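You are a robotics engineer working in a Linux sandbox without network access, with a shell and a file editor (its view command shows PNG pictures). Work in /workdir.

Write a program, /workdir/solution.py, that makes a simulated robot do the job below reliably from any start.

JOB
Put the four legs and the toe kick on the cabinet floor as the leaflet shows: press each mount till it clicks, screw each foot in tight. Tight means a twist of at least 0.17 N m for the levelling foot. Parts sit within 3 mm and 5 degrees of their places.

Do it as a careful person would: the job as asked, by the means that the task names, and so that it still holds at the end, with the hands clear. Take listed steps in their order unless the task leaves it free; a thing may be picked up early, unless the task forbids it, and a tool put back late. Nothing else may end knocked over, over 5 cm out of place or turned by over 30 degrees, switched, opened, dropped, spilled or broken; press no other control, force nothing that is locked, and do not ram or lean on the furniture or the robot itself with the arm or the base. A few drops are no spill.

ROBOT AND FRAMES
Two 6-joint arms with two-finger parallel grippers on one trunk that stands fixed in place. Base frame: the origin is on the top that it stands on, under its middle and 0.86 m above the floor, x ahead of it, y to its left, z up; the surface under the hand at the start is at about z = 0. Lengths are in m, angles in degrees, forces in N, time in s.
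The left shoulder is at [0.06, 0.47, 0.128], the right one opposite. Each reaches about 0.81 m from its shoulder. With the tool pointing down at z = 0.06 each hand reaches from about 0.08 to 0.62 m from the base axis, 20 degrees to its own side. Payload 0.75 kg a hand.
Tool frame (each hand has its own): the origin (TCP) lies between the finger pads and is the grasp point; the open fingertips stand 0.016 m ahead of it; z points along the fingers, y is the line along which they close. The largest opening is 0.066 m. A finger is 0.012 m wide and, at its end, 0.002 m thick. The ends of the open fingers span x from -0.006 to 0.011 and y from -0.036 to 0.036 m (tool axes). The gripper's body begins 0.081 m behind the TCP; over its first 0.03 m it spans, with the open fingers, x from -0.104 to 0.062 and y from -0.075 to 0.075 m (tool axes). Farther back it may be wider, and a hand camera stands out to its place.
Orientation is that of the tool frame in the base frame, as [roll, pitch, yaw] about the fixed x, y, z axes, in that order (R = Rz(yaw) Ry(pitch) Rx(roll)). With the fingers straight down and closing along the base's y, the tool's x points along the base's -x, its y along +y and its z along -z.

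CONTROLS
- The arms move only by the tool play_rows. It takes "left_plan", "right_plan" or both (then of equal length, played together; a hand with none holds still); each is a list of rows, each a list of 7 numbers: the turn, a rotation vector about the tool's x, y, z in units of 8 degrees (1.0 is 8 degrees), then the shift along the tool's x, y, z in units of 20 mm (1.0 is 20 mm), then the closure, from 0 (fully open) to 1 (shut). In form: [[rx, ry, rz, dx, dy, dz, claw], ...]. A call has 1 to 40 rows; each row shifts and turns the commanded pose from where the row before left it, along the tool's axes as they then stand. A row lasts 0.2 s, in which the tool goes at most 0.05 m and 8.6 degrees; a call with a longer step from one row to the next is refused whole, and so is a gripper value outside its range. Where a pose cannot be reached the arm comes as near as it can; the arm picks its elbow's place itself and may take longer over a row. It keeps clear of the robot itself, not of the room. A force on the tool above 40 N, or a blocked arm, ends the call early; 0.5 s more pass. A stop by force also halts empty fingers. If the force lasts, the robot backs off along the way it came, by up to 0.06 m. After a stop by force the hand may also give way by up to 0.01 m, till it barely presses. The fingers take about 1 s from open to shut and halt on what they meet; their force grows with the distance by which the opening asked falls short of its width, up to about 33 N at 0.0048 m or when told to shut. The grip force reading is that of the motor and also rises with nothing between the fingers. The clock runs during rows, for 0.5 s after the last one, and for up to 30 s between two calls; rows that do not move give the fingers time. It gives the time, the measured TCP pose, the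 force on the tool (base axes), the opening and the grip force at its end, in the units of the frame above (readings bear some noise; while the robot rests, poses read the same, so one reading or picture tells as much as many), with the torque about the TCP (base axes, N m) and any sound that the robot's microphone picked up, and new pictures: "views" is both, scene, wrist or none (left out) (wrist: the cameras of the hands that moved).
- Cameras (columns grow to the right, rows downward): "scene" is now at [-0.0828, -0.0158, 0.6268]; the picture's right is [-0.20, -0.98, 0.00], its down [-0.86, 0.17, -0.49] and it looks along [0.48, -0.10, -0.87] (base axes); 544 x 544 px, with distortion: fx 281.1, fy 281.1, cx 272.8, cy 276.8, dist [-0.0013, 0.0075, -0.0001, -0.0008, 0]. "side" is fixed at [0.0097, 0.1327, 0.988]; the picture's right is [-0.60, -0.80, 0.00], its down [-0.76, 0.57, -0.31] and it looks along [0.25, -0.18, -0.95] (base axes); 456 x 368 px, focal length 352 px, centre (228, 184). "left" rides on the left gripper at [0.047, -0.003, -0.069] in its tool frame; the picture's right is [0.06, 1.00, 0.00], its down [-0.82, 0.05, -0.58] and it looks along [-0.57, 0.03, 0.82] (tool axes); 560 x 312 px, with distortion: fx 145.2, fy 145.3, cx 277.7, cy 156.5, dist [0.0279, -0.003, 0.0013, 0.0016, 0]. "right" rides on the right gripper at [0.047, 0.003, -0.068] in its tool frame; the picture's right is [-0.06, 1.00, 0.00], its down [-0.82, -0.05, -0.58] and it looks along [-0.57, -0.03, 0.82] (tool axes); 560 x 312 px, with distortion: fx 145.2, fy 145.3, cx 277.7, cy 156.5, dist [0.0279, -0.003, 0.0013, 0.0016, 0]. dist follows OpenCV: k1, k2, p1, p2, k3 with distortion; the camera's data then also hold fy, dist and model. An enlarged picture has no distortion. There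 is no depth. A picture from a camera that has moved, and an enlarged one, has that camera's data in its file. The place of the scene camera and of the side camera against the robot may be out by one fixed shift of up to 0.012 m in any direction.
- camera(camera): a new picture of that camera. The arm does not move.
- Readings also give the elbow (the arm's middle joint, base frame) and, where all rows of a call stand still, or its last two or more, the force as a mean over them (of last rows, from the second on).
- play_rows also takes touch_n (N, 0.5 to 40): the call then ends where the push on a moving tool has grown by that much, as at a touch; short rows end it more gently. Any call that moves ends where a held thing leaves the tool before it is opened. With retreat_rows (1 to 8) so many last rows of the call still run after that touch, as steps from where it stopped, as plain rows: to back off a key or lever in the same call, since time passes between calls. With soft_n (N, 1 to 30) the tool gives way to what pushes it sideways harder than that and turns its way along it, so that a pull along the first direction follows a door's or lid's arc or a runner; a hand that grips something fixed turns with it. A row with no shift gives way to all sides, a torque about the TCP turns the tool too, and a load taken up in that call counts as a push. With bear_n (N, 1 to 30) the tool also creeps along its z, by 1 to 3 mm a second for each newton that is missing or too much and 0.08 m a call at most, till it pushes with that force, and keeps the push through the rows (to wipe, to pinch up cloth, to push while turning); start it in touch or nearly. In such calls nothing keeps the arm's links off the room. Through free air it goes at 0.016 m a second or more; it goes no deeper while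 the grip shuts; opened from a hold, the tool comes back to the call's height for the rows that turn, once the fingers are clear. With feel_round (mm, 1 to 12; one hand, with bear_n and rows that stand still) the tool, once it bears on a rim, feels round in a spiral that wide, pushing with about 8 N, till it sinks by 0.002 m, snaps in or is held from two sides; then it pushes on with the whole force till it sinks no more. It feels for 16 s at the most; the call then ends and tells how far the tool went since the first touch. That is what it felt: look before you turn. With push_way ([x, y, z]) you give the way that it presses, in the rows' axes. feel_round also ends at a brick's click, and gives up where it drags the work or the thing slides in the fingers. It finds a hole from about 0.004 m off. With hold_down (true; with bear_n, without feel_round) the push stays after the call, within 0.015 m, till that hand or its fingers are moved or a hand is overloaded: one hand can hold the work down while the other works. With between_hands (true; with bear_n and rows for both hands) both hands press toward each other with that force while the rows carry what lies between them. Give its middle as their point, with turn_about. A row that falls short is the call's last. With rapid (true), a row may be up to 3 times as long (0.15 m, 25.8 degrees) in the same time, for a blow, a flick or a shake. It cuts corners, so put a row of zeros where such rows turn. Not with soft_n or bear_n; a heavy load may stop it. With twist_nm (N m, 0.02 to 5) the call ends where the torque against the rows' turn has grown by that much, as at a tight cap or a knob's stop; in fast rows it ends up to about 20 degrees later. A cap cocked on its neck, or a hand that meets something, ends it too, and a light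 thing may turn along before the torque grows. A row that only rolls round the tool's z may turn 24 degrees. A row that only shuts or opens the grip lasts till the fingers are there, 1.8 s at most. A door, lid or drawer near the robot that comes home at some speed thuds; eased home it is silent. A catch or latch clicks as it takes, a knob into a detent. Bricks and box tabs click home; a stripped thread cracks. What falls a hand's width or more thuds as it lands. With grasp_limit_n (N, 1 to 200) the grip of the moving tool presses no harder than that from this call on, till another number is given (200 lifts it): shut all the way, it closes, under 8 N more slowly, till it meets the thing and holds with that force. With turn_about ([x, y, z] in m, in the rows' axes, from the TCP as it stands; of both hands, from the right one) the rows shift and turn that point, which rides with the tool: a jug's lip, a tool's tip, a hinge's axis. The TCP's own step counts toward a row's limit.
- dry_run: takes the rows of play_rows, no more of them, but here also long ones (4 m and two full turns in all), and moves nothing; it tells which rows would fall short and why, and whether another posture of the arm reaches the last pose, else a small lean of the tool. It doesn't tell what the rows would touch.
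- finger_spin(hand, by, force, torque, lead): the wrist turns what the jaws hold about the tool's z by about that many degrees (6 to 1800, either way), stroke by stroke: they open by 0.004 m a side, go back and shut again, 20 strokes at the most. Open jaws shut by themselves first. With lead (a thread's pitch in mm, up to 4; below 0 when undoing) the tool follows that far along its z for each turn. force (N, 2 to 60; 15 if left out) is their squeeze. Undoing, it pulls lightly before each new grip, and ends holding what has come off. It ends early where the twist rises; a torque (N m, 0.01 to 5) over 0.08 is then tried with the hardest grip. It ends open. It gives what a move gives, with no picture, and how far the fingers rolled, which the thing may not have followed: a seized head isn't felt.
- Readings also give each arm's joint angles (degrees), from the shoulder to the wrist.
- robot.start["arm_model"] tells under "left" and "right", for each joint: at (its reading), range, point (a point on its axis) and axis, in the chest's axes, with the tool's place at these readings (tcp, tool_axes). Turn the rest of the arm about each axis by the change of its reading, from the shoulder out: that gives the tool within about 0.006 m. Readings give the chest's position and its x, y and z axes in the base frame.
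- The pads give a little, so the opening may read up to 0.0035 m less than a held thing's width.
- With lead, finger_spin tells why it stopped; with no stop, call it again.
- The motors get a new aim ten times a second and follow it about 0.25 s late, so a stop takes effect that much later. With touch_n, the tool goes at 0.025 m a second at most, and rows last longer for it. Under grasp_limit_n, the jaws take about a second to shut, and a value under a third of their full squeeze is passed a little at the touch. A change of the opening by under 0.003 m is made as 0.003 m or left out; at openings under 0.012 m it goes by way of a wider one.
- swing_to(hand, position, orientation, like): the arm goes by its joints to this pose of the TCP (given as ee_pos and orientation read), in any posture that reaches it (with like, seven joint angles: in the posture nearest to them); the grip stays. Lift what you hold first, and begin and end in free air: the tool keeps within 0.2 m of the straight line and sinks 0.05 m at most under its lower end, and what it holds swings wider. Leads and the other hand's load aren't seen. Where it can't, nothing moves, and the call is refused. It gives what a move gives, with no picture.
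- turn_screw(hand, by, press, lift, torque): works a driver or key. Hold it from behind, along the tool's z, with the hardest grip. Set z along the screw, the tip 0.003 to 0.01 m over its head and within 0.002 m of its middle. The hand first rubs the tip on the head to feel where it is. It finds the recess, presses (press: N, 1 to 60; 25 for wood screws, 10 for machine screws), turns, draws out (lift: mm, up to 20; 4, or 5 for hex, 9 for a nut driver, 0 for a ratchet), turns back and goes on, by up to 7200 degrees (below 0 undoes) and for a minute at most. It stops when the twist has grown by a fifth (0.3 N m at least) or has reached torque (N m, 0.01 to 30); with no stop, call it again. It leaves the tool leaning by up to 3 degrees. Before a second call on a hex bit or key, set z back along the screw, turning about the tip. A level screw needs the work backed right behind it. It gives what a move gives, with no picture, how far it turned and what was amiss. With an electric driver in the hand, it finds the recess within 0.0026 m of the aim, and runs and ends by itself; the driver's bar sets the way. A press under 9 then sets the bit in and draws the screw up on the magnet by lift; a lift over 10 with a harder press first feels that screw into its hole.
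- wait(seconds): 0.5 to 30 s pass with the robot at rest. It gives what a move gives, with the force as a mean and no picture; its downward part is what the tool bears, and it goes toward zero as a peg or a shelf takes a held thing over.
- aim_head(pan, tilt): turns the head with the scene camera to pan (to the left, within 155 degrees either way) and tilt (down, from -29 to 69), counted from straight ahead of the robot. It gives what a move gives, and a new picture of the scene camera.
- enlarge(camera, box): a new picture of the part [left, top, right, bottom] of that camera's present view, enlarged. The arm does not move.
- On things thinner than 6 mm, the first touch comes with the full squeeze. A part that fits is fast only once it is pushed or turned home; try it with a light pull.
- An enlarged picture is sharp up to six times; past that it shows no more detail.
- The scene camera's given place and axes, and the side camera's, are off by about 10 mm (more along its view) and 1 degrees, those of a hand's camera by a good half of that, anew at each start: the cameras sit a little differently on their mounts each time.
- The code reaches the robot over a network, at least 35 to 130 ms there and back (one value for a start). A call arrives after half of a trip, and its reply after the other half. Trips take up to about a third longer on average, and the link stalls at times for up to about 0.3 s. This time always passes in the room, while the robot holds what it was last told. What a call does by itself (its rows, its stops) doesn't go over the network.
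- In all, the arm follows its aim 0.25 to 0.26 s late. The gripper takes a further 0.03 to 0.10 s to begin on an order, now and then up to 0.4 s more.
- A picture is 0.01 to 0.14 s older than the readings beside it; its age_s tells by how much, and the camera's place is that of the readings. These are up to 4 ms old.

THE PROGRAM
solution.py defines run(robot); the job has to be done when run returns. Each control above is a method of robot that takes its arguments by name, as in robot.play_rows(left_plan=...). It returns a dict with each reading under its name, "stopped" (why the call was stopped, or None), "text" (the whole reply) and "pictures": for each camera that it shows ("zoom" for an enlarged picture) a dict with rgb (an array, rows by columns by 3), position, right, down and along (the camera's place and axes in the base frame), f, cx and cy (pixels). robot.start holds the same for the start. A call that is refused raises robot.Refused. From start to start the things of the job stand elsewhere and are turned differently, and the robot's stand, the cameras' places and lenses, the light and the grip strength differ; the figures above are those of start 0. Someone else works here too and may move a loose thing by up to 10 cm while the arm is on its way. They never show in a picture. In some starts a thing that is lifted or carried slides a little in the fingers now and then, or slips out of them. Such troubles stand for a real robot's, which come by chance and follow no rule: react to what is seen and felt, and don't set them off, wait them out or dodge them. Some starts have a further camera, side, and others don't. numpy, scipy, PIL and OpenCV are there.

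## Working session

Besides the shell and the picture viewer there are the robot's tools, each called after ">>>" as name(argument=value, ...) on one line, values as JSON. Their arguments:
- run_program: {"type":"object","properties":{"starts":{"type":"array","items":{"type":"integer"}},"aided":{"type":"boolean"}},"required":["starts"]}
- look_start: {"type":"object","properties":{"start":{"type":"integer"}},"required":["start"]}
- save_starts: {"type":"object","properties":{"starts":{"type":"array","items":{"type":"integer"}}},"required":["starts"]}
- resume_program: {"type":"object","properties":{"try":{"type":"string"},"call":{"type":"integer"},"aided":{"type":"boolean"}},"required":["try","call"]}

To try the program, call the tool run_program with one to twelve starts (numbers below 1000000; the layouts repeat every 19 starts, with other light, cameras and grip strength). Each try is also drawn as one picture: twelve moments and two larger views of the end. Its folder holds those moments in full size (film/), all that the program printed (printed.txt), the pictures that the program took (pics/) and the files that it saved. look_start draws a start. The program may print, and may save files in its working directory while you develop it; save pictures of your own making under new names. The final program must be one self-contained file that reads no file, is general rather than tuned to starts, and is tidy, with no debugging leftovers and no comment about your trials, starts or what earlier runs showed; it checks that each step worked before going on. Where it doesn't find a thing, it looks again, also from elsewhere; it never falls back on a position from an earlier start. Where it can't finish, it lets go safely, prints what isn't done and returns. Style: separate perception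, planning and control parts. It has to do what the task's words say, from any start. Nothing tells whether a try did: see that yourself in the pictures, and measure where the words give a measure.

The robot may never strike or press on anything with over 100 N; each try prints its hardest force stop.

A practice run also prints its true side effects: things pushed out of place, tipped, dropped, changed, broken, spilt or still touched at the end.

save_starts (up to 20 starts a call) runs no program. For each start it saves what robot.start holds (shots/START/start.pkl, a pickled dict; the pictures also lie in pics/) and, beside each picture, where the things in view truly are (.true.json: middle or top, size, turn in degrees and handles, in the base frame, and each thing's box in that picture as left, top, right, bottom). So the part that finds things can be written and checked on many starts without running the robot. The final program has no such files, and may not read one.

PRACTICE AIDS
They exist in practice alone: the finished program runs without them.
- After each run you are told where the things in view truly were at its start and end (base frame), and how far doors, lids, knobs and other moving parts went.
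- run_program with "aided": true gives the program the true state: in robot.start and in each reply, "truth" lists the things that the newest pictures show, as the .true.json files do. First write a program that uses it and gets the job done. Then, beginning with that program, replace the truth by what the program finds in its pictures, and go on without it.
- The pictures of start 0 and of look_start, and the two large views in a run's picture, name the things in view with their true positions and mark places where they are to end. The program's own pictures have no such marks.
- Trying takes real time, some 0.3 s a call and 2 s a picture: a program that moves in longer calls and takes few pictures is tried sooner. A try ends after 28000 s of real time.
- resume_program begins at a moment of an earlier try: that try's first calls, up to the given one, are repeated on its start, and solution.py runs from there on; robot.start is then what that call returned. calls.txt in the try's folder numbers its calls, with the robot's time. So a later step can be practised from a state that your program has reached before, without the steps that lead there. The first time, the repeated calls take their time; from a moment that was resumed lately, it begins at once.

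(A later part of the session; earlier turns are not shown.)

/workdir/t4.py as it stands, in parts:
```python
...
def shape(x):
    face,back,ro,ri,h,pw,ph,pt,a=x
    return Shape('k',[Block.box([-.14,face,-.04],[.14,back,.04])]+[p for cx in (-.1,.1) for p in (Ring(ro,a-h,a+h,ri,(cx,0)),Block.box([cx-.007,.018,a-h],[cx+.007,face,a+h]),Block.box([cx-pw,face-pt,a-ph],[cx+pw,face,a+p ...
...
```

```bash
cd /workdir && cat t26.py; python - <<'EOF'
import cv2
a=cv2.imread('runs/039_start94/ov/0489_survey.jpg'); b=cv2.imread('runs/039_start72/ov/0490_survey.jpg'); print(a.shape,b.shape)
import numpy as np
h=max(a.shape[0],b.shape[0]); 
def crop(x): return cv2.resize(x,(900,int(900*x.shape[0]/x.shape[1])))
cv2.imwrite('view/a.png',np.vstack([crop(a),crop(b)]))
EOF
```

```text
import sys,time,devrun,dev
from devrun import *
D=load(sys.argv[1]); S.truth=D['truth']; t=D['table']
t0=time.process_time(); ov=Overview(D['picture']); s=Search(ov,t); f=s.run(D['expected'] if len(sys.argv)<3 else [])
print('cpu %.1f'%(time.process_time()-t0))
for b in f: print(desc(b),'q %.2f'%getattr(b,'quality',-1),truth_of(b.shape,b.pose))
cv2.imwrite('view/a.png',overlay(s.picture,f,scale=1,gamma=.8)[100:450,500:1300,::-1])
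for b in f:
    if b.shape is KICK:
        fit=fit_pose(KICK,guess(b.pose,.02,17),[s.picture],(.003,.003,.002,.0015),s.known); print(fit.share,fit.count,mm(fit.pose[:3,3]),tilt_of(fit.pose),truth_of(KICK,fit.pose), 'low',apply(fit.pose,KICK.points)[:,2].min())
        fit=locate(KICK,[guess(b.pose,.008,9)],[s.picture],s.known,20) if 0 else core.locate(KICK,[guess(b.pose,.008,9)],[s.picture],s.known,20); print(fit.share,fit.count,mm(fit.pose[:3,3]),tilt_of(fit.pose),truth_of(KICK,fit.pose), 'low',apply(fit.pose,KICK.points)[:,2].min())
        im=overlay(s.picture,[Body(KICK,fit.pose)],scale=1,gamma=.8)[150:330,660:1100,::-1]; im2=overlay(s.picture,[],scale=1,gamma=.6)[150:330,660:1100,::-1]
        cv2.imwrite('view/a.png',cv2.resize(np.r_[im,im2],None,fx=3,fy=3,interpolation=cv2.INTER_CUBIC))
(741, 1687, 3) (742, 1775, 3)
```

View /workdir/view/a.png

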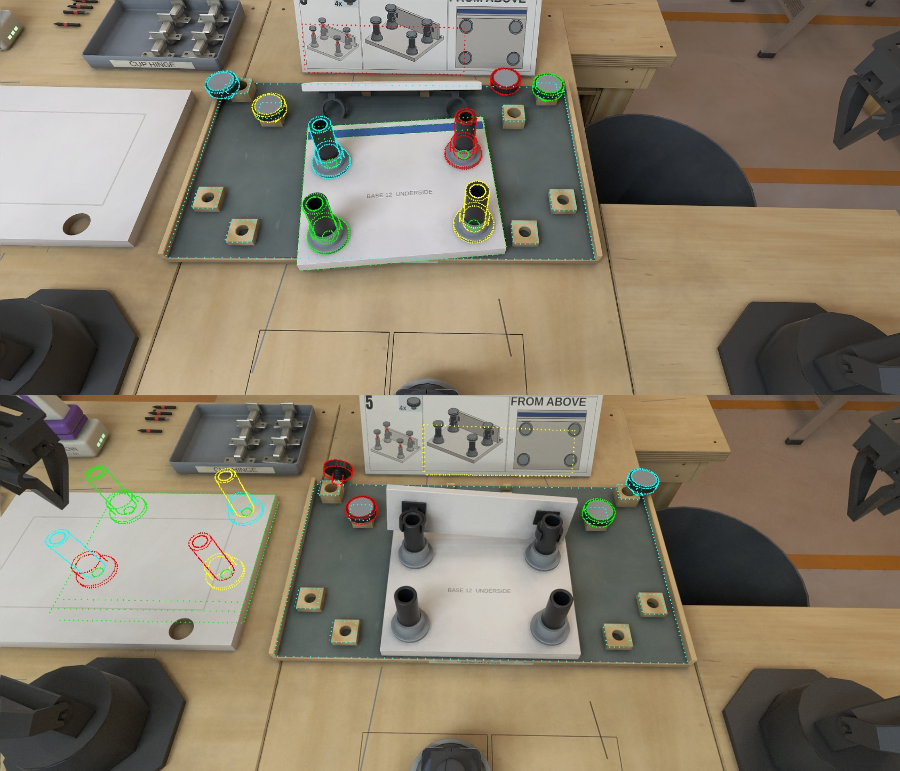

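```bash
cd /workdir && grep -n "TROUBLE\|== STEP" runs/039_start75/log.txt | cut -c1-100 | awk '{k=$2" "$4" "$5" "$6" "$7" "$8} !s[k]++' | tail -26 | head -8; grep -n "plan pick.*foot\|work_loose.*foot" runs/039_start75/log.txt | tail -42 | cut -c1-150 | sed 's/  */ /g' | awk 'NR%3==0'
```

```text
1090: 695  922.1 == STEP foot home 10 placed 11
1226: 787 1061.7 == STEP foot home 11 placed 11
1246: 798 1077.0 == STEP foot home 11 placed 11
1288: 827 1106.5 == STEP foot home 11 placed 12
1395: 898 1223.5 == STEP foot home 12 placed 12
1418: 912 1256.3   !! TROUBLE the foot is not in the fingers
1439: 924 1265.7 == STEP foot home 12 placed 12
1461: 937 1294.0   !! TROUBLE the foot is not in the fingers
1033: 657 881.1 plan pick Move(0.5 right [ 537.5 -178.6 54.1]/0°/-87 66 [foot@[ 537. -178. 32.]/0° foot@[ 0. 0. 22.]/179°]) cpu 0.1
1231: 789 1066.8 plan pick Move(1.4 right [ 547.5 -107.7 52.4]/9°/-2 66 [foot@[ 549. -108. 31.]/0° foot@[-2. 0. 22.]/169°]) cpu 0.2
1402: 902 1239.9 plan pick Move(1.4 left [510.9 362.6 51.4]/0°/-86 66 [foot@[511. 363. 29.]/0° foot@[ 0. 0. 22.]/179°]) cpu 0.6
1444: 926 1274.9 plan pick Move(0.8 left [496.7 367.5 53.2]/0°/147 66 [foot@[497. 367. 31.]/0° foot@[ 0. 0. 22.]/179°]) cpu 0.2
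1488: 951 1310.9 plan pick Move(2.3 left [493.5 368.6 53.1]/14°/152 66 [foot@[497. 367. 32.]/4° foot@[ 2. 0. 22.]/169°]) cpu 0.8
1535: 979 1349.9 plan pick Move(2.9 left [492.8 369. 54.3]/7°/-137 66 [foot@[495. 368. 32.]/7° foot@[ 0. 0. 22.]/179°]) cpu 0.8
1583:1009 1390.6 plan pick Move(3.9 left [506.8 365.2 53.8]/19°/152 66 [foot@[503. 367. 33.]/0° foot@[-4. 0. 21.]/159°]) cpu 0.8
1627:1034 1426.1 plan pick Move(5.0 left [502.9 368.8 55.9]/6°/138 66 [foot@[501. 368. 34.]/6° foot@[ 0. 0. 22.]/179°]) cpu 0.8
1670:1059 1462.0 plan pick Move(4.9 left [490.6 371.2 54.5]/27°/147 66 [foot@[496. 368. 34.]/7° foot@[ 4. 0. 21.]/159°]) cpu 0.7
1739:1098 1506.7 plan pick Move(4.3 left [478.8 380.2 52.8]/16°/63 66 [foot@[485. 379. 32.]/16° foot@[ 0. 0. 22.]/179°]) cpu 0.6
1758:1110 1530.5 work_loose left foot@[477. 374. 34.]/14° 
1794:1130 1569.4 plan pick Move(5.3 left [483.4 377.5 57.4]/17°/-137 66 [foot@[484. 374. 36.]/9° foot@[-4. 0. 21.]/159°]) cpu 0.7
1838:1156 1601.1 plan pick Move(6.0 left [481.2 382.8 52.1]/22°/168 66 [foot@[488. 381. 31.]/12° foot@[ 2. 0. 22.]/169°]) cpu 2.9
1859:1170 1634.8 work_loose left foot@[480. 376. 38.]/11° 
```

```bash
cd /workdir && cat src/20_shapes.py | sed -n 150,323p
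```

```text
    def __init__(self):
        lines = [(*segment([0.135, self.STRIPE[1], 0], [-0.135, self.STRIPE[1], 0], 30), 1),
                 (*segment([-0.135, self.STRIPE[0], 0], [0.135, self.STRIPE[0], 0], 30), 1)]
        lines += [(*circle(0.008, 0, 20, hole[:2]), 1) for hole in self.HOLES]
        super().__init__('panel', [Block.box([*-self.HALF, -0.018], [*self.HALF, 0])], lines)
        self.sides = outline(*self.HALF, 0, 40)

    def contours(self, eye):
        """The outline. A long side that faces the eye is as white as the top, a short one is shaded."""
        lines = []
        for k, (points, tangents) in enumerate(self.sides):
            facing = (eye - points[0]) @ np.cross(tangents[0], UP) > 0
            lines += [(points, tangents, -1)] * bool(k % 2 or not facing)
            lines += [(points - 0.0175 * UP, tangents, -1)] * bool(facing)
        return lines

    def plan(self, x, y):
        """What speaks for each colour at these places of the panel's plane."""
        beyond = np.maximum(abs(x) - self.HALF[0], abs(y) - self.HALF[1])
        stripe = (beyond < 0) & (y > self.STRIPE[0]) & (y < self.STRIPE[1])
        return {WHITE: 1.0 * (beyond < 0) - stripe - (beyond > 0) * (beyond < 0.03), BLUE: 3.0 * stripe}


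class Board(Shape):
    """The kit board: origin in the middle of its mat, x toward the leaflet."""

    HALF = np.array([0.17, 0.3])
    RIM = 0.006
    HOLDERS = ((-0.132, 0.197, 0.012), (-0.078, 0.258, 0.012), (0.084, 0.197, 0.022), (0.138, 0.258, 0.022))

    def __init__(self):
        x, y = self.HALF
        pieces = [Block.box([-x, -y, -MAT_Z], [x, y, 0])]
        lines = [(*side, 1) for side in outline(x - 0.003, y - self.RIM, 0, 50)]
        for side in (-1, 1):
            middle = side * (y - self.RIM / 2)
            pieces.append(Block.box([-x, middle - self.RIM / 2, 0], [x, middle + self.RIM / 2, 0.022]))
            for along, across, height in self.HOLDERS:
                place = np.array([along, side * across, 0])
                pieces.append(Block.box(place - [0.017, 0.017, 0], place + [0.017, 0.017, height]))
                lines += outline(0.017, 0.017, height, 5, place[:2])
        super().__init__('board', pieces, lines)

    def plan(self, x, y):
        beyond = np.maximum(abs(x) - self.HALF[0], abs(y) - self.HALF[1])
        return {MAT: 1.0 * (beyond < 0) - (beyond > 0) * (beyond < 0.03), WOOD: -0.5 * (beyond < -0.01)}


class Kick(Shape):
    """The toe kick: origin at half height between the clips' middles, y toward its board."""

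    FACE, BACK, half = 0.031, 0.043, 0.04
    CLIP = (0.0025, 0.0165)

    def __init__(self):
        face, back, top = self.FACE, self.BACK, self.half
        pieces, lines, dark = [Block.box([-0.14, face, -top], [0.14, back, top])], [], []
        for y in (face, back):
            lines += [segment([-0.138, y, z], [0.138, y, z], 36) for z in (-top, top)]
            lines += [segment([x, y, -0.038], [x, y, 0.038], 10) for x in (-0.14, 0.14)]
        lines += [segment([x, face, top], [x, back, top], 4) for x in (-0.14, 0.14)]
        for x in (-0.1, 0.1):
            pieces += [Ring(0.0192, *self.CLIP, 0.0156, (x, 0)),
                       Block.box([x - 0.007, 0.018, self.CLIP[0]], [x + 0.007, face, self.CLIP[1]]),
                       Block.box([x - 0.018, face - 0.0035, -0.002], [x + 0.018, face, 0.021])]
            lines += [circle(r, z, 20, (x, 0), -0.7, np.pi + 0.7) for r in (0.0156, 0.0192) for z in self.CLIP]
            lines += [segment([x - 0.016, y, z], [x + 0.016, y, z], 8) for y, z in ((face, 0.021), (face - 0.0035, -0.002))]
            lines += [segment([x + u, face - 0.002, 0], [x + u, face - 0.002, 0.019], 6) for u in (-0.018, 0.018)]
            dark.append(lattice(x + np.array([-0.012, 0, 0.012]), [face - 0.0035], [0.004, 0.018]))
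        pale = np.r_[lattice([-0.13, -0.06, 0, 0.06, 0.13], [face, back], [-0.025, 0.01, 0.032]),
                     lattice([-0.11, -0.09, 0.09, 0.11], [back], [0, 0.008, 0.016])]
        white = lattice(np.linspace(-0.13, 0.13, 9), [(face + back) / 2], [top])
        super().__init__('toe kick', pieces, lines, {DARK: np.concatenate(dark), PALE: pale, WHITE: white})


class Turned(Shape):
    """A round part, with its origin in its middle and z up as it is to be fitted."""

    def __init__(self, name, pieces, rims, skin, marks=()):
        super().__init__(name, pieces, [circle(r, z, int(12 + 1600 * r)) for r, z in rims] + list(marks), skin)
        self.half = max(piece.high for piece in pieces)
        self.sketches = [(self.edges(eye), self.spots(eye))
                         for eye in (0.7 * rot_y(a)[:, 2] for a in rad(np.arange(0, 181, 5)))]

    def sketch(self, pose, eye):
        eye = apply(inverse(pose), eye)
        return pose @ frame(rot_z(np.arctan2(eye[1], eye[0]))), *self.sketches[round(angle_between(eye, UP) / 5)]

    def contours(self, eye):
        lines, facing, away = [], np.arctan2(eye[1], eye[0]), norm(eye[:2])
        for piece in self.pieces:
            if away > 1.05 * piece.radius:
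                for turn in (-1, 1):
                    a = facing + turn * np.arccos(piece.radius / away)
                    x, y = piece.radius * np.cos(a), piece.radius * np.sin(a)
                    count = int(2 + 400 * (piece.high - piece.low))
                    lines.append(segment([x, y, piece.low + 0.001], [x, y, piece.high - 0.001], count))
        return lines


class Foot(Turned):
    """The levelling foot: a dark plate with a lighter disc on top and a threaded stem below."""

    RADIUS, TOP = 0.0252, 0.0147

    def __init__(self):
        radius = self.RADIUS
        super().__init__('foot', [Ring(0.009, -0.016, 0.002), Ring(radius, 0.002, self.TOP)],
                         [(0.009, -0.016), (radius, 0.002), (radius, self.TOP)],
                         {DARK: rings((radius, 0.007), (radius, 0.011), (0.02, 0.002), (0.013, 0.002), (0.009, -0.006)),
                          GREY: rings((0.017, 0.016), (0.009, 0.016))},
                         [(*circle(0.0211, 0.016, 45), -1)])

    def edges(self, eye):
        """The plate is mostly darker than what lies beyond its far rim."""
        points, tangents, signs = super().edges(eye)
        far = ((eye - points) * points)[:, :2].sum(1) < 0
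        return points, tangents, signs + 0.5 * (far & (points[:, 2] == self.TOP))


PANEL, BOARD, KICK, FOOT = Panel(), Board(), Kick(), Foot()
MOUNT = Turned('mount',
               [Ring(0.0075, -0.0195, -0.009), Ring(0.028, -0.0088, -0.0038), Ring(0.02, -0.0038, 0.0188, 0.0151)],
               [(0.0075, -0.0195), (0.028, -0.0088), (0.028, -0.0038), (0.02, 0.0188), (0.0151, 0.0173)],
               {GREY: rings((0.024, -0.0038), (0.024, -0.0088), (0.014, -0.0088), (0.02, 0.002), (0.02, 0.012),
                            (0.0175, 0.0188), (0.0075, -0.014))})
TUBE = Turned('tube', [Ring(0.0148, -0.0393, 0.038), Ring(0.0148, 0.036, 0.0393, 0.0101)],
              [(0.0148, -0.0393), (0.0148, 0.0393)],
              {DARK: rings(*((0.0148, z) for z in np.linspace(-0.032, 0.032, 6)), (0.004, 0.039), (0.004, -0.039))},
              [(*circle(0.01, 0.039, 56), 1)])
NEIGHBOURS = Shape('leaflet and door beside the board',
                   [Block([[-1, 0, 0.727], [0, 1, 0], [0, -1, 0], [0, 0, 1], [1, 0, 0]],
                          [-0.207, 0.25, 0.24, 0.255, 0.42]),
                    Block.box([-0.16, 0.358, -MAT_Z], [0.14, 0.83, 0.005])])
ROOM = Shape('table and mast', [Block([UP], [0]), Ring(0.045, 0, 0.02, centre=(0.03, 0)),
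                                Ring(0.022, 0, 0.15, centre=(0.02, 0)), Ring(0.035, 0.15, 0.7, centre=(-0.01, 0))])

# How many there are, the width where they are gripped, the height of their origin over the panel
# when they are home, how far above that they enter, and the tilts in which they can be set down.
Fitting = namedtuple('Fitting', 'count width seat travel rests')
FITTINGS = {MOUNT: Fitting(4, 0.04, 0.009, 0.0105, (0, 27, 110)),
            TUBE: Fitting(4, 0.0296, 0.0462, 0.021, (0, 90)),
            KICK: Fitting(1, 0.012, 0.04, 0.043, (0,)),
            FOOT: Fitting(4, 0.0504, 0.082, 0.0195, (0, 50, 85))}
# The gripper's widest opening, and how far its fingertips and the middles of its pads lie ahead of the tool's origin.
FULL_GAP, FINGERTIP, PAD = 0.066, 0.016, 0.011


def hand_points(gap):
    """Points on the skin of the gripper, in its tool frame."""
    points = []
    for back in (0, 0.008, 0.017, 0.028, 0.042, 0.06, 0.08):
        half, inner, outer = min(0.006 + 0.36 * back, 0.028), 0.075 * back, min(0.002 + 0.42 * back, 0.03)
        across = gap / 2 + np.array([inner, outer])
        points.append(lattice(0.0025 + np.array([-half, 0, half]), np.r_[across, -across], [FINGERTIP - back]))
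    points.append(lattice([-0.035, 0, 0.035], np.linspace(-0.075, 0.075, 7), [-0.081, -0.111]))
    points.append(lattice([0.035, 0.062], [-0.02, 0, 0.02], [-0.066, -0.092]))
    points += [lattice([x], [-0.022, 0, 0.022], [z]) for x, z in
               ((-0.104, -0.094), (-0.082, -0.103), (-0.06, -0.11), (-0.113, -0.117), (-0.073, -0.136))]
    points += [circle(0.04, z, 8)[0] for z in (-0.14, -0.185, -0.23)]
    return np.concatenate(points)


def gripper(gap):
    """The gripper as something that blocks the view."""
    limits = [0.017, -gap / 2 - 0.0002, gap / 2 + 0.01, 0.0153, 0.0103, 0.06]
    fingers = [Block([[0, 0, 1], [0, -s, -0.075], [0, s, 0.42], [1, 0, 0.36], [-1, 0, 0.36], [0, 0, -1]], limits)
               for s in (1, -1)]
    return Shape('gripper', fingers + [Block.box([-0.035, -0.075, -0.115], [0.035, 0.075, -0.081]),
                                       Block.box([-0.11, -0.022, -0.135], [-0.035, 0.022, -0.094]),
                                       Ring(0.04, -0.24, -0.115)])
```

```bash
cd /workdir && W=175 sh lg.sh 039_start75 898 966 all | grep -v "SEAT\|lacks\|from_head\|panel_in\|SEARCH\|approach\|close_in\|back_off\|relax\|take_stock"; sed -n 1,150p src/20_shapes.py
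```

```text
 898 1223.5 LOC at_placed foot share 0.77/88 at [388.9 -38. 114.5] tilt 0.1 d [ 0. -0.1 0.3] 0.1° TRUE [380. -40. 114.] tilt 0 yaw 164.0 err [8.9 2. 0.5]
 898 1223.5 == STEP foot home 12 placed 12
 898 1223.5 pick [foot@[515. 362. 30.]/2°] [foot3] 
 898 1223.5 plan pick Move(1.9 left [514.2 363.3 52.3]/2°/-86 66 [foot@[515. 362. 30.]/2° foot@[ 0. 0. 22.]/179°])
 899 1233.5 . r 40 [ 265.6 -421. 281.8] 3.2° q6 -5 F [4. 1.7 4.2] tz 0.08 gap 66.0 
 900 1234.8 . r 3 [ 262.6 -424. 280.1] 3.3° q6 -3 F [2.3 1.5 2.2] tz 0.04 gap 66.0 
 901 1239.9 . l 22 [513.1 365. 126.1] 2.3° q6 -101 F [-9.6 2.1 -2. ] tz -0.12 gap 66.0 
 902 1239.9 LOC at_loose foot share 0.92/94 at [510.9 362.6 29.4] tilt 0.2 d [-3.8 0.1 -0.9] 0.2° TRUE [511. 357. 32.] tilt 2 yaw -78.0 err [-0.1 5.6 -2.6]
 902 1239.9 plan pick Move(1.4 left [510.9 362.6 51.4]/0°/-86 66 [foot@[511. 363. 29.]/0° foot@[ 0. 0. 22.]/179°])
 903 1242.0 . l 4 [511.5 364.9 86.2] 0.2° q6 -103 F [ 2.2 -0.2 2.9] tz -0.1 gap 66.0 
 904 1242.0 LOC at_loose foot share 0.85/87 at [510.8 362.7 29.4] tilt 0.2 d [-0. 0.2 0. ] 0.2° TRUE [511. 357. 32.] tilt 2 yaw -78.0 err [-0.2 5.7 -2.6]
 905 1243.5 . l 3 [510.7 360.1 74.9] 0.5° q6 -103 F [2.6 0. 2.8] tz 0.07 gap 66.0 
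 906 1244.7 . l 3 [511.2 364.2 64.6] 0.2° q6 -102 F [ 2.5 -1.3 4.3] tz 0.1 gap 66.0 
 907 1245.9 . l 3 [510.8 363.2 51.4] 0.4° q6 -103 F [ 1.4 -0.9 2.9] tz -0.14 gap 66.0 
 907 1245.9 grip 0 
 908 1247.6 . l 1 [510.9 363.6 49.7] 0.3° q6 -103 F [-1.2 -0.6 3.1] tz -0.07 gap 50.0 
 908 1247.6 work_loose left foot@[511. 364. 28.]/0° 
 909 1248.8 . l 3 [504.9 366.2 51.6] 2.0° q6 -103 F [ -5.9 1.7 -18.1] tz 0.08 gap 50.0 
 910 1249.9 . l 2 [507.7 365.1 50.5] 0.9° q6 -102 F [ 7.3 -0.7 -8. ] tz 0.14 gap 50.0 
 911 1254.5 . l 40 [508.1 354.8 66.1] 3.2° q6 -110 F [ 1. 0.2 -0.3] tz 0.03 gap 0.0 stopped in row 17 (left hand): the held thing left the tool; the commanded pose is now the 
 911 1254.5 withdraw left [0.0, 0.0, 0.045] 
 912 1256.3 . l 6 [506.3 355.3 109. ] 2.8° q6 -110 F [-0.3 -0.4 -3.3] tz 0.06 gap 0.0 
 912 1256.3 !! TROUBLE the foot is not in the fingers
 913 1257.5 . l 2 [506.9 355. 109.6] 2.9° q6 -110 F [ 3.5 -1.1 1.4] tz 0.0 gap 0.0 
 913 1257.5 withdraw left [-0.002, 0.001, 0.05] 
 914 1259.3 . l 6 [503.6 356.4 158.7] 2.5° q6 -110 F [ 1.5 -0.5 -2.7] tz -0.03 gap 0.0 
 915 1264.6 . l 23 [239. 425.8 279. ] 4.5° q6 1 F [ 4. -1.3 4.8] tz 0.1 gap 0.0 
 924 1265.7 foot@[501. 368. 30.]/3° q 0.76 TRUE [498. 363. 33.] tilt 3 yaw -75.0 err [ 2.8 5.5 -2.5]
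 924 1265.7 == STEP foot home 12 placed 12
 924 1265.7 pick [foot@[501. 368. 30.]/3°] [foot3] 
 924 1265.7 plan pick Move(1.4 left [499.5 369.2 52.5]/3°/147 66 [foot@[501. 368. 30.]/3° foot@[ 0. 0. 22.]/179°])
 925 1274.9 . l 16 [494. 366.3 128.4] 3.2° q6 25 F [-8. 1. -2.] tz 0.02 gap 66.0 
 926 1274.9 LOC at_loose foot share 0.83/96 at [496.7 367.4 31.2] tilt 0.3 d [-4.1 -1.1 0.7] 0.3° TRUE [498. 363. 33.] tilt 3 yaw -75.0 err [-1.3 4.4 -1.8]
 926 1274.9 plan pick Move(0.8 left [496.7 367.5 53.2]/0°/147 66 [foot@[497. 367. 31.]/0° foot@[ 0. 0. 22.]/179°])
 927 1276.8 . l 4 [496.1 371.1 87.3] 0.3° q6 24 F [1.1 0.1 3.2] tz -0.04 gap 66.0 
 928 1276.8 LOC at_loose foot share 0.83/95 at [496.8 367.3 31.8] tilt 0.3 d [ 0.1 -0.1 0.7] 0.3° TRUE [498. 363. 33.] tilt 3 yaw -75.0 err [-1.2 4.3 -1.2]
 929 1278.3 . l 3 [497.7 369.4 76.1] 0.3° q6 23 F [0.4 0. 2.7] tz -0.12 gap 66.0 
 930 1279.5 . l 3 [496.3 366.3 65.9] 0.7° q6 24 F [ 3.6 -0.5 3.3] tz 0.07 gap 66.0 
 931 1280.7 . l 3 [498.2 367.6 54.4] 0.2° q6 24 F [ 2. -0.5 3.4] tz 0.04 gap 66.0 
 932 1281.8 . l 2 [497.2 367.1 53.6] 0.1° q6 24 F [ 6.1 -1. 0.7] tz 0.05 gap 66.0 
 932 1281.8 grip 0 
 933 1283.5 . l 1 [497.3 366.9 52.9] 0.4° q6 24 F [1.3 0.1 0.8] tz -0.11 gap 50.4 
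 933 1283.5 work_loose left foot@[497. 367. 31.]/0° 
 934 1284.7 . l 3 [490.7 370.3 55.3] 2.1° q6 24 F [ -8.4 3.4 -18.2] tz 0.04 gap 50.4 
 935 1285.7 . l 2 [496.5 367.4 53.5] 0.1° q6 24 F [ 4.9 2.7 -9.1] tz -0.12 gap 50.4 
 936 1292.1 . l 40 [484.5 358.7 67.9] 2.3° q6 78 F [ 1.8 -0.5 0.1] tz 0.02 gap 0.0 stopped in row 26 (left hand): the held thing left the tool; the commanded pose is now the m
 936 1292.1 withdraw left [0.0, 0.0, 0.045] 
 937 1294.0 . l 6 [483.4 359.9 110.7] 1.7° q6 78 F [-0.3 0.1 -4.6] tz -0.02 gap 0.0 
 937 1294.0 !! TROUBLE the foot is not in the fingers
 938 1295.0 . l 2 [483.5 359.2 110.8] 1.8° q6 78 F [ 0. 0.2 -0.6] tz 0.03 gap 0.0 
 938 1295.0 withdraw left [-0.001, 0.001, 0.05] 
 939 1296.8 . l 6 [482. 361.1 158.2] 1.1° q6 77 F [-0.6 0.3 -4.3] tz -0.12 gap 0.0 
 940 1300.8 . l 17 [238.3 423.2 279.2] 4.2° q6 1 F [4.1 0.7 4.2] tz -0.09 gap 0.0 
 949 1302.0 foot@[501. 369. 31.]/4° q 0.77 TRUE [497. 363. 34.] tilt 4 yaw -78.0 err [ 3.8 6.2 -3.4]
 949 1302.0 == STEP foot home 12 placed 12
 949 1302.0 pick [foot@[501. 369. 31.]/4°] [foot3] 
 949 1302.0 plan pick Move(2.9 left [497.8 371.3 52.1]/14°/137 66 [foot@[501. 369. 31.]/4° foot@[ 2. 0. 22.]/169°])
 950 1310.9 . l 16 [481.9 382.8 126.1] 14.0° q6 42 F [-8.1 0.3 -0.2] tz 0.06 gap 65.6 
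 951 1310.9 LOC at_loose foot share 0.67/77 at [496.3 367. 31.7] tilt 0.3 d [-4.5 -2.3 1. ] 0.3° TRUE [497. 363. 34.] tilt 4 yaw -78.0 err [-0.7 4. -2.3]
 951 1310.9 LOC at_loose foot share 0.80/93 at [496.6 366.7 31.6] tilt 4.6 d [-4.2 -2.5 0.9] 0.8° TRUE [497. 363. 34.] tilt 4 yaw -78.0 err [-0.4 3.7 -2.4]
 951 1310.9 plan pick Move(2.3 left [493.5 368.6 53.1]/14°/152 66 [foot@[497. 367. 32.]/4° foot@[ 2. 0. 22.]/169°])
 952 1314.1 . l 6 [484.6 376.5 85. ] 14.3° q6 25 F [1.5 1.2 2.7] tz -0.13 gap 65.6 
 953 1314.1 LOC at_loose foot share 0.70/79 at [496.3 367. 32.3] tilt 0.3 d [-0.3 0.2 0.7] 0.3° TRUE [497. 363. 34.] tilt 4 yaw -78.0 err [-0.7 4. -1.7]
 953 1314.1 LOC at_loose foot share 0.76/86 at [496.8 366.6 31.7] tilt 4.4 d [ 0.1 -0.1 0.1] 0.3° TRUE [497. 363. 34.] tilt 4 yaw -78.0 err [-0.2 3.6 -2.3]
 954 1315.7 . l 3 [490.3 369.7 78. ] 14.6° q6 24 F [-8. 1.9 -0.5] tz -0.1 gap 65.6 
 955 1317.1 . l 3 [490.3 371.2 63.3] 14.5° q6 25 F [-0.4 0.8 2.3] tz 0.06 gap 65.6 
 956 1318.3 . l 3 [495.6 367.1 55.8] 14.7° q6 25 F [-8.3 1.1 -0.1] tz 0.03 gap 65.6 
 957 1319.4 . l 2 [493.6 366.7 53. ] 14.6° q6 25 F [ 8.3 -3. -1.5] tz 0.06 gap 65.6 
 958 1320.4 . l 2 [493.6 367.2 52.9] 14.6° q6 25 F [ 4.9 -1.5 -0.3] tz 0.01 gap 65.6 
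 959 1321.5 . l 2 [493.9 368.9 53.1] 14.6° q6 25 F [ 2.3 -2. -1.5] tz 0.1 gap 65.6 
 959 1321.5 grip 0 
 960 1323.2 . l 1 [493.5 368.7 53. ] 14.5° q6 25 F [ 1.8 -0.9 0.3] tz 0.01 gap 50.0 
 960 1323.2 work_loose left foot@[496. 367. 32.]/4° 
 961 1324.2 . l 2 [494.2 367.9 53.3] 9.6° q6 21 F [-11.9 2.4 0.9] tz -0.06 gap 50.0 
 962 1325.4 . l 3 [489.5 370.5 53.8] 7.8° q6 21 F [ -4.3 1.8 -19.9] tz 0.26 gap 50.0 
 963 1326.5 . l 2 [493.2 368.8 53.7] 9.2° q6 21 F [ 10.1 -0.9 -12.4] tz 0.19 gap 50.0 
 964 1330.6 . l 40 [494.1 359.9 76.7] 13.1° q6 -5 F [-4. 0.7 -1.2] tz 0.05 gap 0.0 stopped in row 15 (left hand): the held thing left the tool; the commanded pose is now the m
 964 1330.6 withdraw left [0.0, 0.0, 0.045] 
 965 1332.5 . l 6 [494.7 361.2 120.5] 13.0° q6 -5 F [-0.2 -0.4 -4.6] tz 0.1 gap 0.0 
 965 1332.5 !! TROUBLE the foot is not in the fingers
 966 1333.5 . l 2 [495.2 360.7 120.8] 13.2° q6 -5 F [ 0.9 -0.1 1.3] tz 0.05 gap 0.0 
 966 1333.5 withdraw left [-0.011, 0.002, 0.049] 
# ----------------------------------------------------------------------------
# Shapes of the things
# ----------------------------------------------------------------------------

MAT_Z, PANEL_Z = 0.014, 0.032
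WHITE, BLUE, MAT, WOOD, DARK, GREY, PALE, BLACK = range(8)


class Ring:
    """A cylinder about the z axis, hollow where bore is not zero."""

    def __init__(self, radius, low, high, bore=0.0, centre=(0, 0)):
        self.radius, self.low, self.high, self.bore = radius, low, high, bore
        self.centre = np.array(centre, float)

    def distance(self, points):
        radial = norm(points[..., :2] - self.centre, axis=-1)
        side = np.maximum(radial - self.radius, self.bore - radial if self.bore else -1)
        end = np.maximum(points[..., 2] - self.high, self.low - points[..., 2])
        return np.hypot(np.maximum(side, 0), np.maximum(end, 0)) + np.minimum(np.maximum(side, end), 0)

    def hides(self, points, eye, skin=0.0002):
        way, flat = eye - points, points[:, :2] - self.centre
        rise = np.where(abs(way[:, 2]) < 1e-9, 1e-9, way[:, 2])
        ends = (np.array([[self.low + skin], [self.high - skin]]) - points[:, 2]) / rise
        first, last = np.maximum(ends.min(0), 0), np.minimum(ends.max(0), 1)
        nearest = -(flat * way[:, :2]).sum(1) / ((way[:, :2] ** 2).sum(1) + 1e-12)
        radial = [norm(flat + t[:, None] * way[:, :2], axis=1)
                  for t in (np.clip(nearest, first, last), first, last)]
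        return ((first < last) & (radial[0] < self.radius - skin)
                & (np.maximum(radial[1], radial[2]) > self.bore + skin))


class Block:
    """A convex solid: the points p with normals @ p <= limits."""

    def __init__(self, normals, limits):
        size = norm(np.array(normals, float), axis=1)
        self.normals, self.limits = np.array(normals) / size[:, None], np.array(limits) / size

    @classmethod
    def box(cls, low, high):
        return cls(np.r_[np.eye(3), -np.eye(3)], np.r_[high, -np.array(low)])

    def distance(self, points):
        return (points @ self.normals.T - self.limits).max(-1)

    def hides(self, points, eye, skin=0.0002):
        rate = (eye - points) @ self.normals.T
        rate = np.where(abs(rate) < 1e-9, 1e-9, rate)
        crossing = (self.limits - skin - points @ self.normals.T) / rate
        return np.where(rate < 0, crossing, 0).max(1).clip(0) < np.where(rate > 0, crossing, 1).min(1).clip(None, 1)


class Shape:
    """A solid made of pieces, with lines that show as edges and coloured spots on its skin."""

    def __init__(self, name, pieces, lines=(), skin=None):
        self.name, self.pieces, self.lines, self.skin = name, pieces, list(lines), skin or {}
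        self.points = np.concatenate([line[0] for line in self.lines] + list(self.skin.values()) + [np.empty((0, 3))])
        self.radius = norm(self.points, axis=1).max() if skin else np.inf

    def distance(self, points):
        return np.min([piece.distance(points) for piece in self.pieces], 0)

    def hides(self, points, eye):
        return np.any([piece.hides(points, eye) for piece in self.pieces], 0)

    def contours(self, eye):
        """Further lines that depend on where the eye is."""
        return []

    def edges(self, eye):
        lines = self.lines + self.contours(eye)
        points, tangents = (np.concatenate([line[k] for line in lines]) for k in (0, 1))
        signs = np.concatenate([np.full(len(line[0]), line[2] if len(line) > 2 else 0) for line in lines])
        seen = ~self.hides(points, eye)
        return points[seen], tangents[seen], signs[seen]

    def spots(self, eye):
        """The spots of the skin that the eye sees, and their colours."""
        points = np.concatenate(list(self.skin.values()))
        colours = np.concatenate([np.full(len(spots), colour) for colour, spots in self.skin.items()])
        seen = ~self.hides(points, eye)
        return points[seen], colours[seen]

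    def sketch(self, pose, eye):
        """An equivalent pose, and the edges and spots that show from afar."""
        eye = apply(inverse(pose), eye)
        return pose, self.edges(eye), self.spots(eye)


class Body:
    """A shape at a pose."""

    def __init__(self, shape, pose):
        self.shape, self.pose = shape, pose

    @property
    def place(self):
        return self.pose[:3, 3]

    @property
    def axis(self):
        return self.pose[:3, 2]

    @property
    def points(self):
        return apply(self.pose, self.shape.points)

    def same(self, other):
        return self.shape is other.shape and norm(self.place - other.place) < 0.001

    def moved(self, motion):
        return Body(self.shape, motion @ self.pose)

    def distance(self, points):
        return self.shape.distance(apply(inverse(self.pose), points))

    def hides(self, points, eye):
        back = inverse(self.pose)
        return self.shape.hides(apply(back, points), apply(back, eye))


def hidden(points, eye, bodies):
    return np.any([body.hides(points, eye) for body in bodies] + [np.zeros(len(points), bool)], 0)


def outline(half_x, half_y, z, count, centre=(0, 0)):
    """The four sides of a level rectangle, anticlockwise from the one at +y."""
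    corners = np.c_[centre + np.array([[1, 1], [-1, 1], [-1, -1], [1, -1]]) * [half_x, half_y], np.full(4, z)]
    return [segment(a, b, count) for a, b in zip(corners, np.roll(corners, -1, 0))]


def rings(*sizes):
    """Points on level circles, given as radius and height."""
    return np.concatenate([circle(r, z, int(4 + 500 * r), start=100 * z, end=100 * z + 2 * np.pi)[0] for r, z in sizes])


def lattice(xs, ys, zs):
    return np.stack(np.meshgrid(xs, ys, zs, indexing='ij'), -1).reshape(-1, 3)


class Panel(Shape):
    """The cabinet floor: origin in the middle of its top, y toward the blue stripe."""

    HALF = np.array([0.14, 0.12])
    STRIPE = (0.094, 0.110)
    HOLES = np.array([[0.1, 0.045, 0], [-0.1, 0.045, 0], [0.1, -0.08, 0], [-0.1, -0.08, 0]])
```

```bash
cd /workdir && for r in 032_start18 034_start37 034_start56 031_start18 033_start37; do echo "=== $r"; [ -f runs/$r/log.txt ] && grep -n "at_loose foot\|TROUBLE\|in_hand foot" runs/$r/log.txt | awk '/TROUBLE/ || / 3[5-9][0-9]\. /' | sed 's/  */ /g; s/share [0-9.\/]* at//; s/cpu [0-9.]*//; s/ d \[[^]]*\]//' | cut -c1-150 | awk '{k=$2} /TROUBLE/ || (n++%2==1)' | head -24; done
```

```text
=== 032_start18
1372: 898 1188.6 LOC at_loose foot  [523.3 364.3 30.6] tilt 0.3 0.3°  TRUE [512. 357. 32.] tilt 2 yaw -78.0 err [11.3 7.3 -1.4]
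1390: 908 1207.5 !! TROUBLE the foot sticks
1418: 924 1235.5 LOC at_loose foot  [523.6 364.6 32.1] tilt 0.1 0.1°  TRUE [512. 356. 33.] tilt 3 yaw -78.0 err [11.6 8.6 -0.9]
1439: 936 1257.9 !! TROUBLE the foot sticks
1464: 950 1280.0 LOC at_loose foot  [523.8 364.5 31.9] tilt 0.3 0.3°  TRUE [512. 356. 35.] tilt 3 yaw -78.0 err [11.8 8.5 -3.1]
1487: 964 1304.8 !! TROUBLE the foot sticks
1512: 978 1326.6 LOC at_loose foot  [523.7 364.2 30.8] tilt 0.2 0.2°  TRUE [513. 356. 36.] tilt 4 yaw -78.0 err [10.7 8.2 -5.2]
1516: 980 1334.9 LOC at_loose foot  [525. 364. 34.7] tilt 0.3 0.3°  TRUE [513. 356. 36.] tilt 4 yaw -78.0 err [12. 8. -1.3]
1538: 993 1357.8 !! TROUBLE the foot sticks
1563:1007 1382.9 LOC at_loose foot  [526. 363.4 30.7] tilt 0.2 0.2°  TRUE [515. 355. 38.] tilt 4 yaw -78.0 err [11. 8.4 -7.3]
1567:1009 1386.3 LOC at_loose foot  [527. 363.7 36.9] tilt 0.2 0.2°  TRUE [515. 355. 38.] tilt 4 yaw -78.0 err [12. 8.7 -1.1]
1589:1022 1409.0 !! TROUBLE the foot sticks
1616:1036 1438.7 !! TROUBLE the foot is not where it seemed to be
1645:1070 1502.9 LOC at_loose foot  [526.4 362.3 31.7] tilt 0.1 0.1°  TRUE [516. 355. 39.] tilt 6 yaw -78.0 err [10.4 7.3 -7.3]
1647:1070 1502.9 !! TROUBLE the foot is not where it seemed to be
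1681:1107 1572.2 LOC at_loose foot  [528.7 363.5 37.1] tilt 0.1 0.1°  TRUE [516. 355. 39.] tilt 6 yaw -78.0 err [12.7 8.5 -1.9]
1685:1109 1575.3 LOC at_loose foot  [528.7 363.6 36.9] tilt 0.2 0.2°  TRUE [516. 355. 39.] tilt 6 yaw -78.0 err [12.7 8.6 -2.1]
1702:1119 1595.1 LOC in_hand foot  [533. 353. 118.9] tilt 2.1 0.8°  TRUE [520. 345. 121.] tilt 2 yaw -80.0 err [13. 8. -2.1]
=== 034_start37
224: 146 221.2 !! TROUBLE the left arm did not get where it should
1496: 968 1322.2 LOC at_loose foot  [518.9 374.7 30.9] tilt 0.2 0.2°  TRUE [512. 357. 32.] tilt 2 yaw -78.0 err [ 6.9 17.7 -1.1]
1523: 983 1345.0 !! TROUBLE the foot is not in the fingers
1548: 997 1361.1 LOC at_loose foot  [512.6 377.6 32.3] tilt 0.3 0.3°  TRUE [505. 360. 34.] tilt 3 yaw -74.0 err [ 7.6 17.6 -1.7]
1576:1013 1385.4 !! TROUBLE the foot is not in the fingers
1601:1027 1401.2 LOC at_loose foot  [503.9 383.1 32.2] tilt 0.2 0.2°  TRUE [495. 364. 35.] tilt 3 yaw -56.0 err [ 8.9 19.1 -2.8]
1607:1031 1409.2 LOC at_loose foot  [503.1 382.3 33.7] tilt 0.0 0.0°  TRUE [495. 364. 35.] tilt 3 yaw -56.0 err [ 8.1 18.3 -1.3]
1629:1044 1427.5 !! TROUBLE the foot is not in the fingers
1655:1058 1443.4 LOC at_loose foot  [497.7 383.7 33.9] tilt 4.4 0.6°  TRUE [490. 367. 36.] tilt 4 yaw -51.0 err [ 7.7 16.7 -2.1]
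1659:1060 1446.0 LOC at_loose foot  [497.1 383.8 34.8] tilt 3.7 0.8°  TRUE [490. 367. 36.] tilt 4 yaw -51.0 err [ 7.1 16.8 -1.2]
1688:1078 1471.7 !! TROUBLE the foot is not in the fingers
1714:1092 1487.4 LOC at_loose foot  [505.1 384.5 27.1] tilt 11.9 7.8°  TRUE [492. 366. 39.] tilt 6 yaw -33.0 err [ 13.1 18.5 -11.9]
1715:1092 1487.4 !! TROUBLE the foot is not where it seemed to be
1747:1110 1512.7 LOC at_loose foot  [498.8 383.7 38.2] tilt 0.1 0.1°  TRUE [492. 366. 39.] tilt 6 yaw -33.0 err [ 6.8 17.7 -0.8]
1771:1124 1532.6 !! TROUBLE the foot is not in the fingers
1800:1140 1569.3 LOC at_loose foot  [544.5 400.3 22.1] tilt 135.7 2.5°  TRUE [491. 368. 42.] tilt 24 yaw -38.0 err [ 53.5 32.3 -19.9]
1801:1140 1569.3 !! TROUBLE the foot is not where it seemed to be
1833:1158 1608.0 LOC at_loose foot  [498.6 385.4 40.3] tilt 23.7 0.2°  TRUE [491. 368. 42.] tilt 24 yaw -38.0 err [ 7.6 17.4 -1.7]
=== 034_start56
179: 114 161.5 !! TROUBLE the seat of the mount cannot be made out
180: 114 161.5 !! TROUBLE the seat of the mount cannot be made out
181: 114 161.5 !! TROUBLE the seat of the mount cannot be made out
252: 157 237.7 !! TROUBLE the left arm did not get where it should
1467: 947 1239.0 LOC at_loose foot  [508.4 339.6 30.7] tilt 0.2 0.2°  TRUE [512. 357. 32.] tilt 2 yaw -78.0 err [ -3.6 -17.4 -1.3]
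1494: 963 1261.5 !! TROUBLE the foot is not in the fingers
1522: 979 1279.6 LOC at_loose foot  [502.4 342.4 31.5] tilt 0.3 0.3°  TRUE [505. 360. 33.] tilt 2 yaw -58.0 err [ -2.6 -17.6 -1.5]
1548: 994 1301.8 !! TROUBLE the foot is not in the fingers
1576:1010 1320.5 LOC at_loose foot  [494.9 346.2 32.5] tilt 0.0 0.0°  TRUE [498. 363. 35.] tilt 3 yaw -35.0 err [ -3.1 -16.8 -2.5]
1595:1020 1335.4 !! TROUBLE the foot is not in the fingers
1621:1034 1351.0 LOC at_loose foot  [495.9 344.5 33.3] tilt 3.2 0.8°  TRUE [499. 362. 35.] tilt 3 yaw -29.0 err [ -3.1 -17.5 -1.7]
1627:1038 1359.2 LOC at_loose foot  [496.9 346.3 32.8] tilt 0.2 0.2°  TRUE [499. 362. 35.] tilt 3 yaw -29.0 err [ -2.1 -15.7 -2.2]
1653:1053 1382.0 !! TROUBLE the foot is not in the fingers
1679:1067 1397.3 LOC at_loose foot  [487.4 348.8 34.2] tilt 3.6 0.4°  TRUE [490. 366. 36.] tilt 4 yaw -11.0 err [ -2.6 -17.2 -1.8]
1683:1069 1399.8 LOC at_loose foot  [487.5 348.7 34.5] tilt 3.8 0.4°  TRUE [490. 366. 36.] tilt 4 yaw -11.0 err [ -2.5 -17.3 -1.5]
1713:1088 1426.6 !! TROUBLE the foot is not in the fingers
1739:1102 1441.8 LOC at_loose foot  [485.8 354.2 28.7] tilt 8.7 11.1°  TRUE [485. 369. 39.] tilt 5 yaw -7.0 err [ 0.8 -14.8 -10.3]
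1740:1102 1441.8 !! TROUBLE the foot is not where it seemed to be
1770:1118 1468.6 LOC at_loose foot  [481. 352. 36.8] tilt 6.1 1.3°  TRUE [485. 369. 39.] tilt 5 yaw -7.0 err [ -4. -17. -2.2]
1774:1120 1471.5 LOC at_loose foot  [480.5 352.8 37.3] tilt 4.0 2.1°  TRUE [485. 369. 39.] tilt 5 yaw -7.0 err [ -4.5 -16.2 -1.7]
1808:1141 1503.0 LOC in_hand foot  [475.6 368.4 120.2] tilt 1.3 1.6°  TRUE [479. 387. 121.] tilt 7 yaw 14.0 err [ -3.4 -18.6 -0.8]
1818:1144 1508.8 !! TROUBLE the seat of the foot cannot be made out
1819:1144 1508.8 !! TROUBLE the seat of the foot cannot be made out
1820:1144 1508.8 !! TROUBLE the seat of the foot cannot be made out
=== 031_start18
359: 225 301.6 !! TROUBLE the mount is not where it was
391: 239 323.3 !! TROUBLE the mount is not where it was
420: 251 333.9 !! TROUBLE no grasp of the mount was found
444: 260 344.1 !! TROUBLE no grasp of the mount was found
468: 269 348.8 !! TROUBLE no grasp of the mount was found
492: 278 353.4 !! TROUBLE no grasp of the mount was found
516: 287 358.2 !! TROUBLE no grasp of the mount was found
540: 296 362.9 !! TROUBLE no grasp of the mount was found
564: 305 367.5 !! TROUBLE no grasp of the mount was found
=== 033_start37
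```

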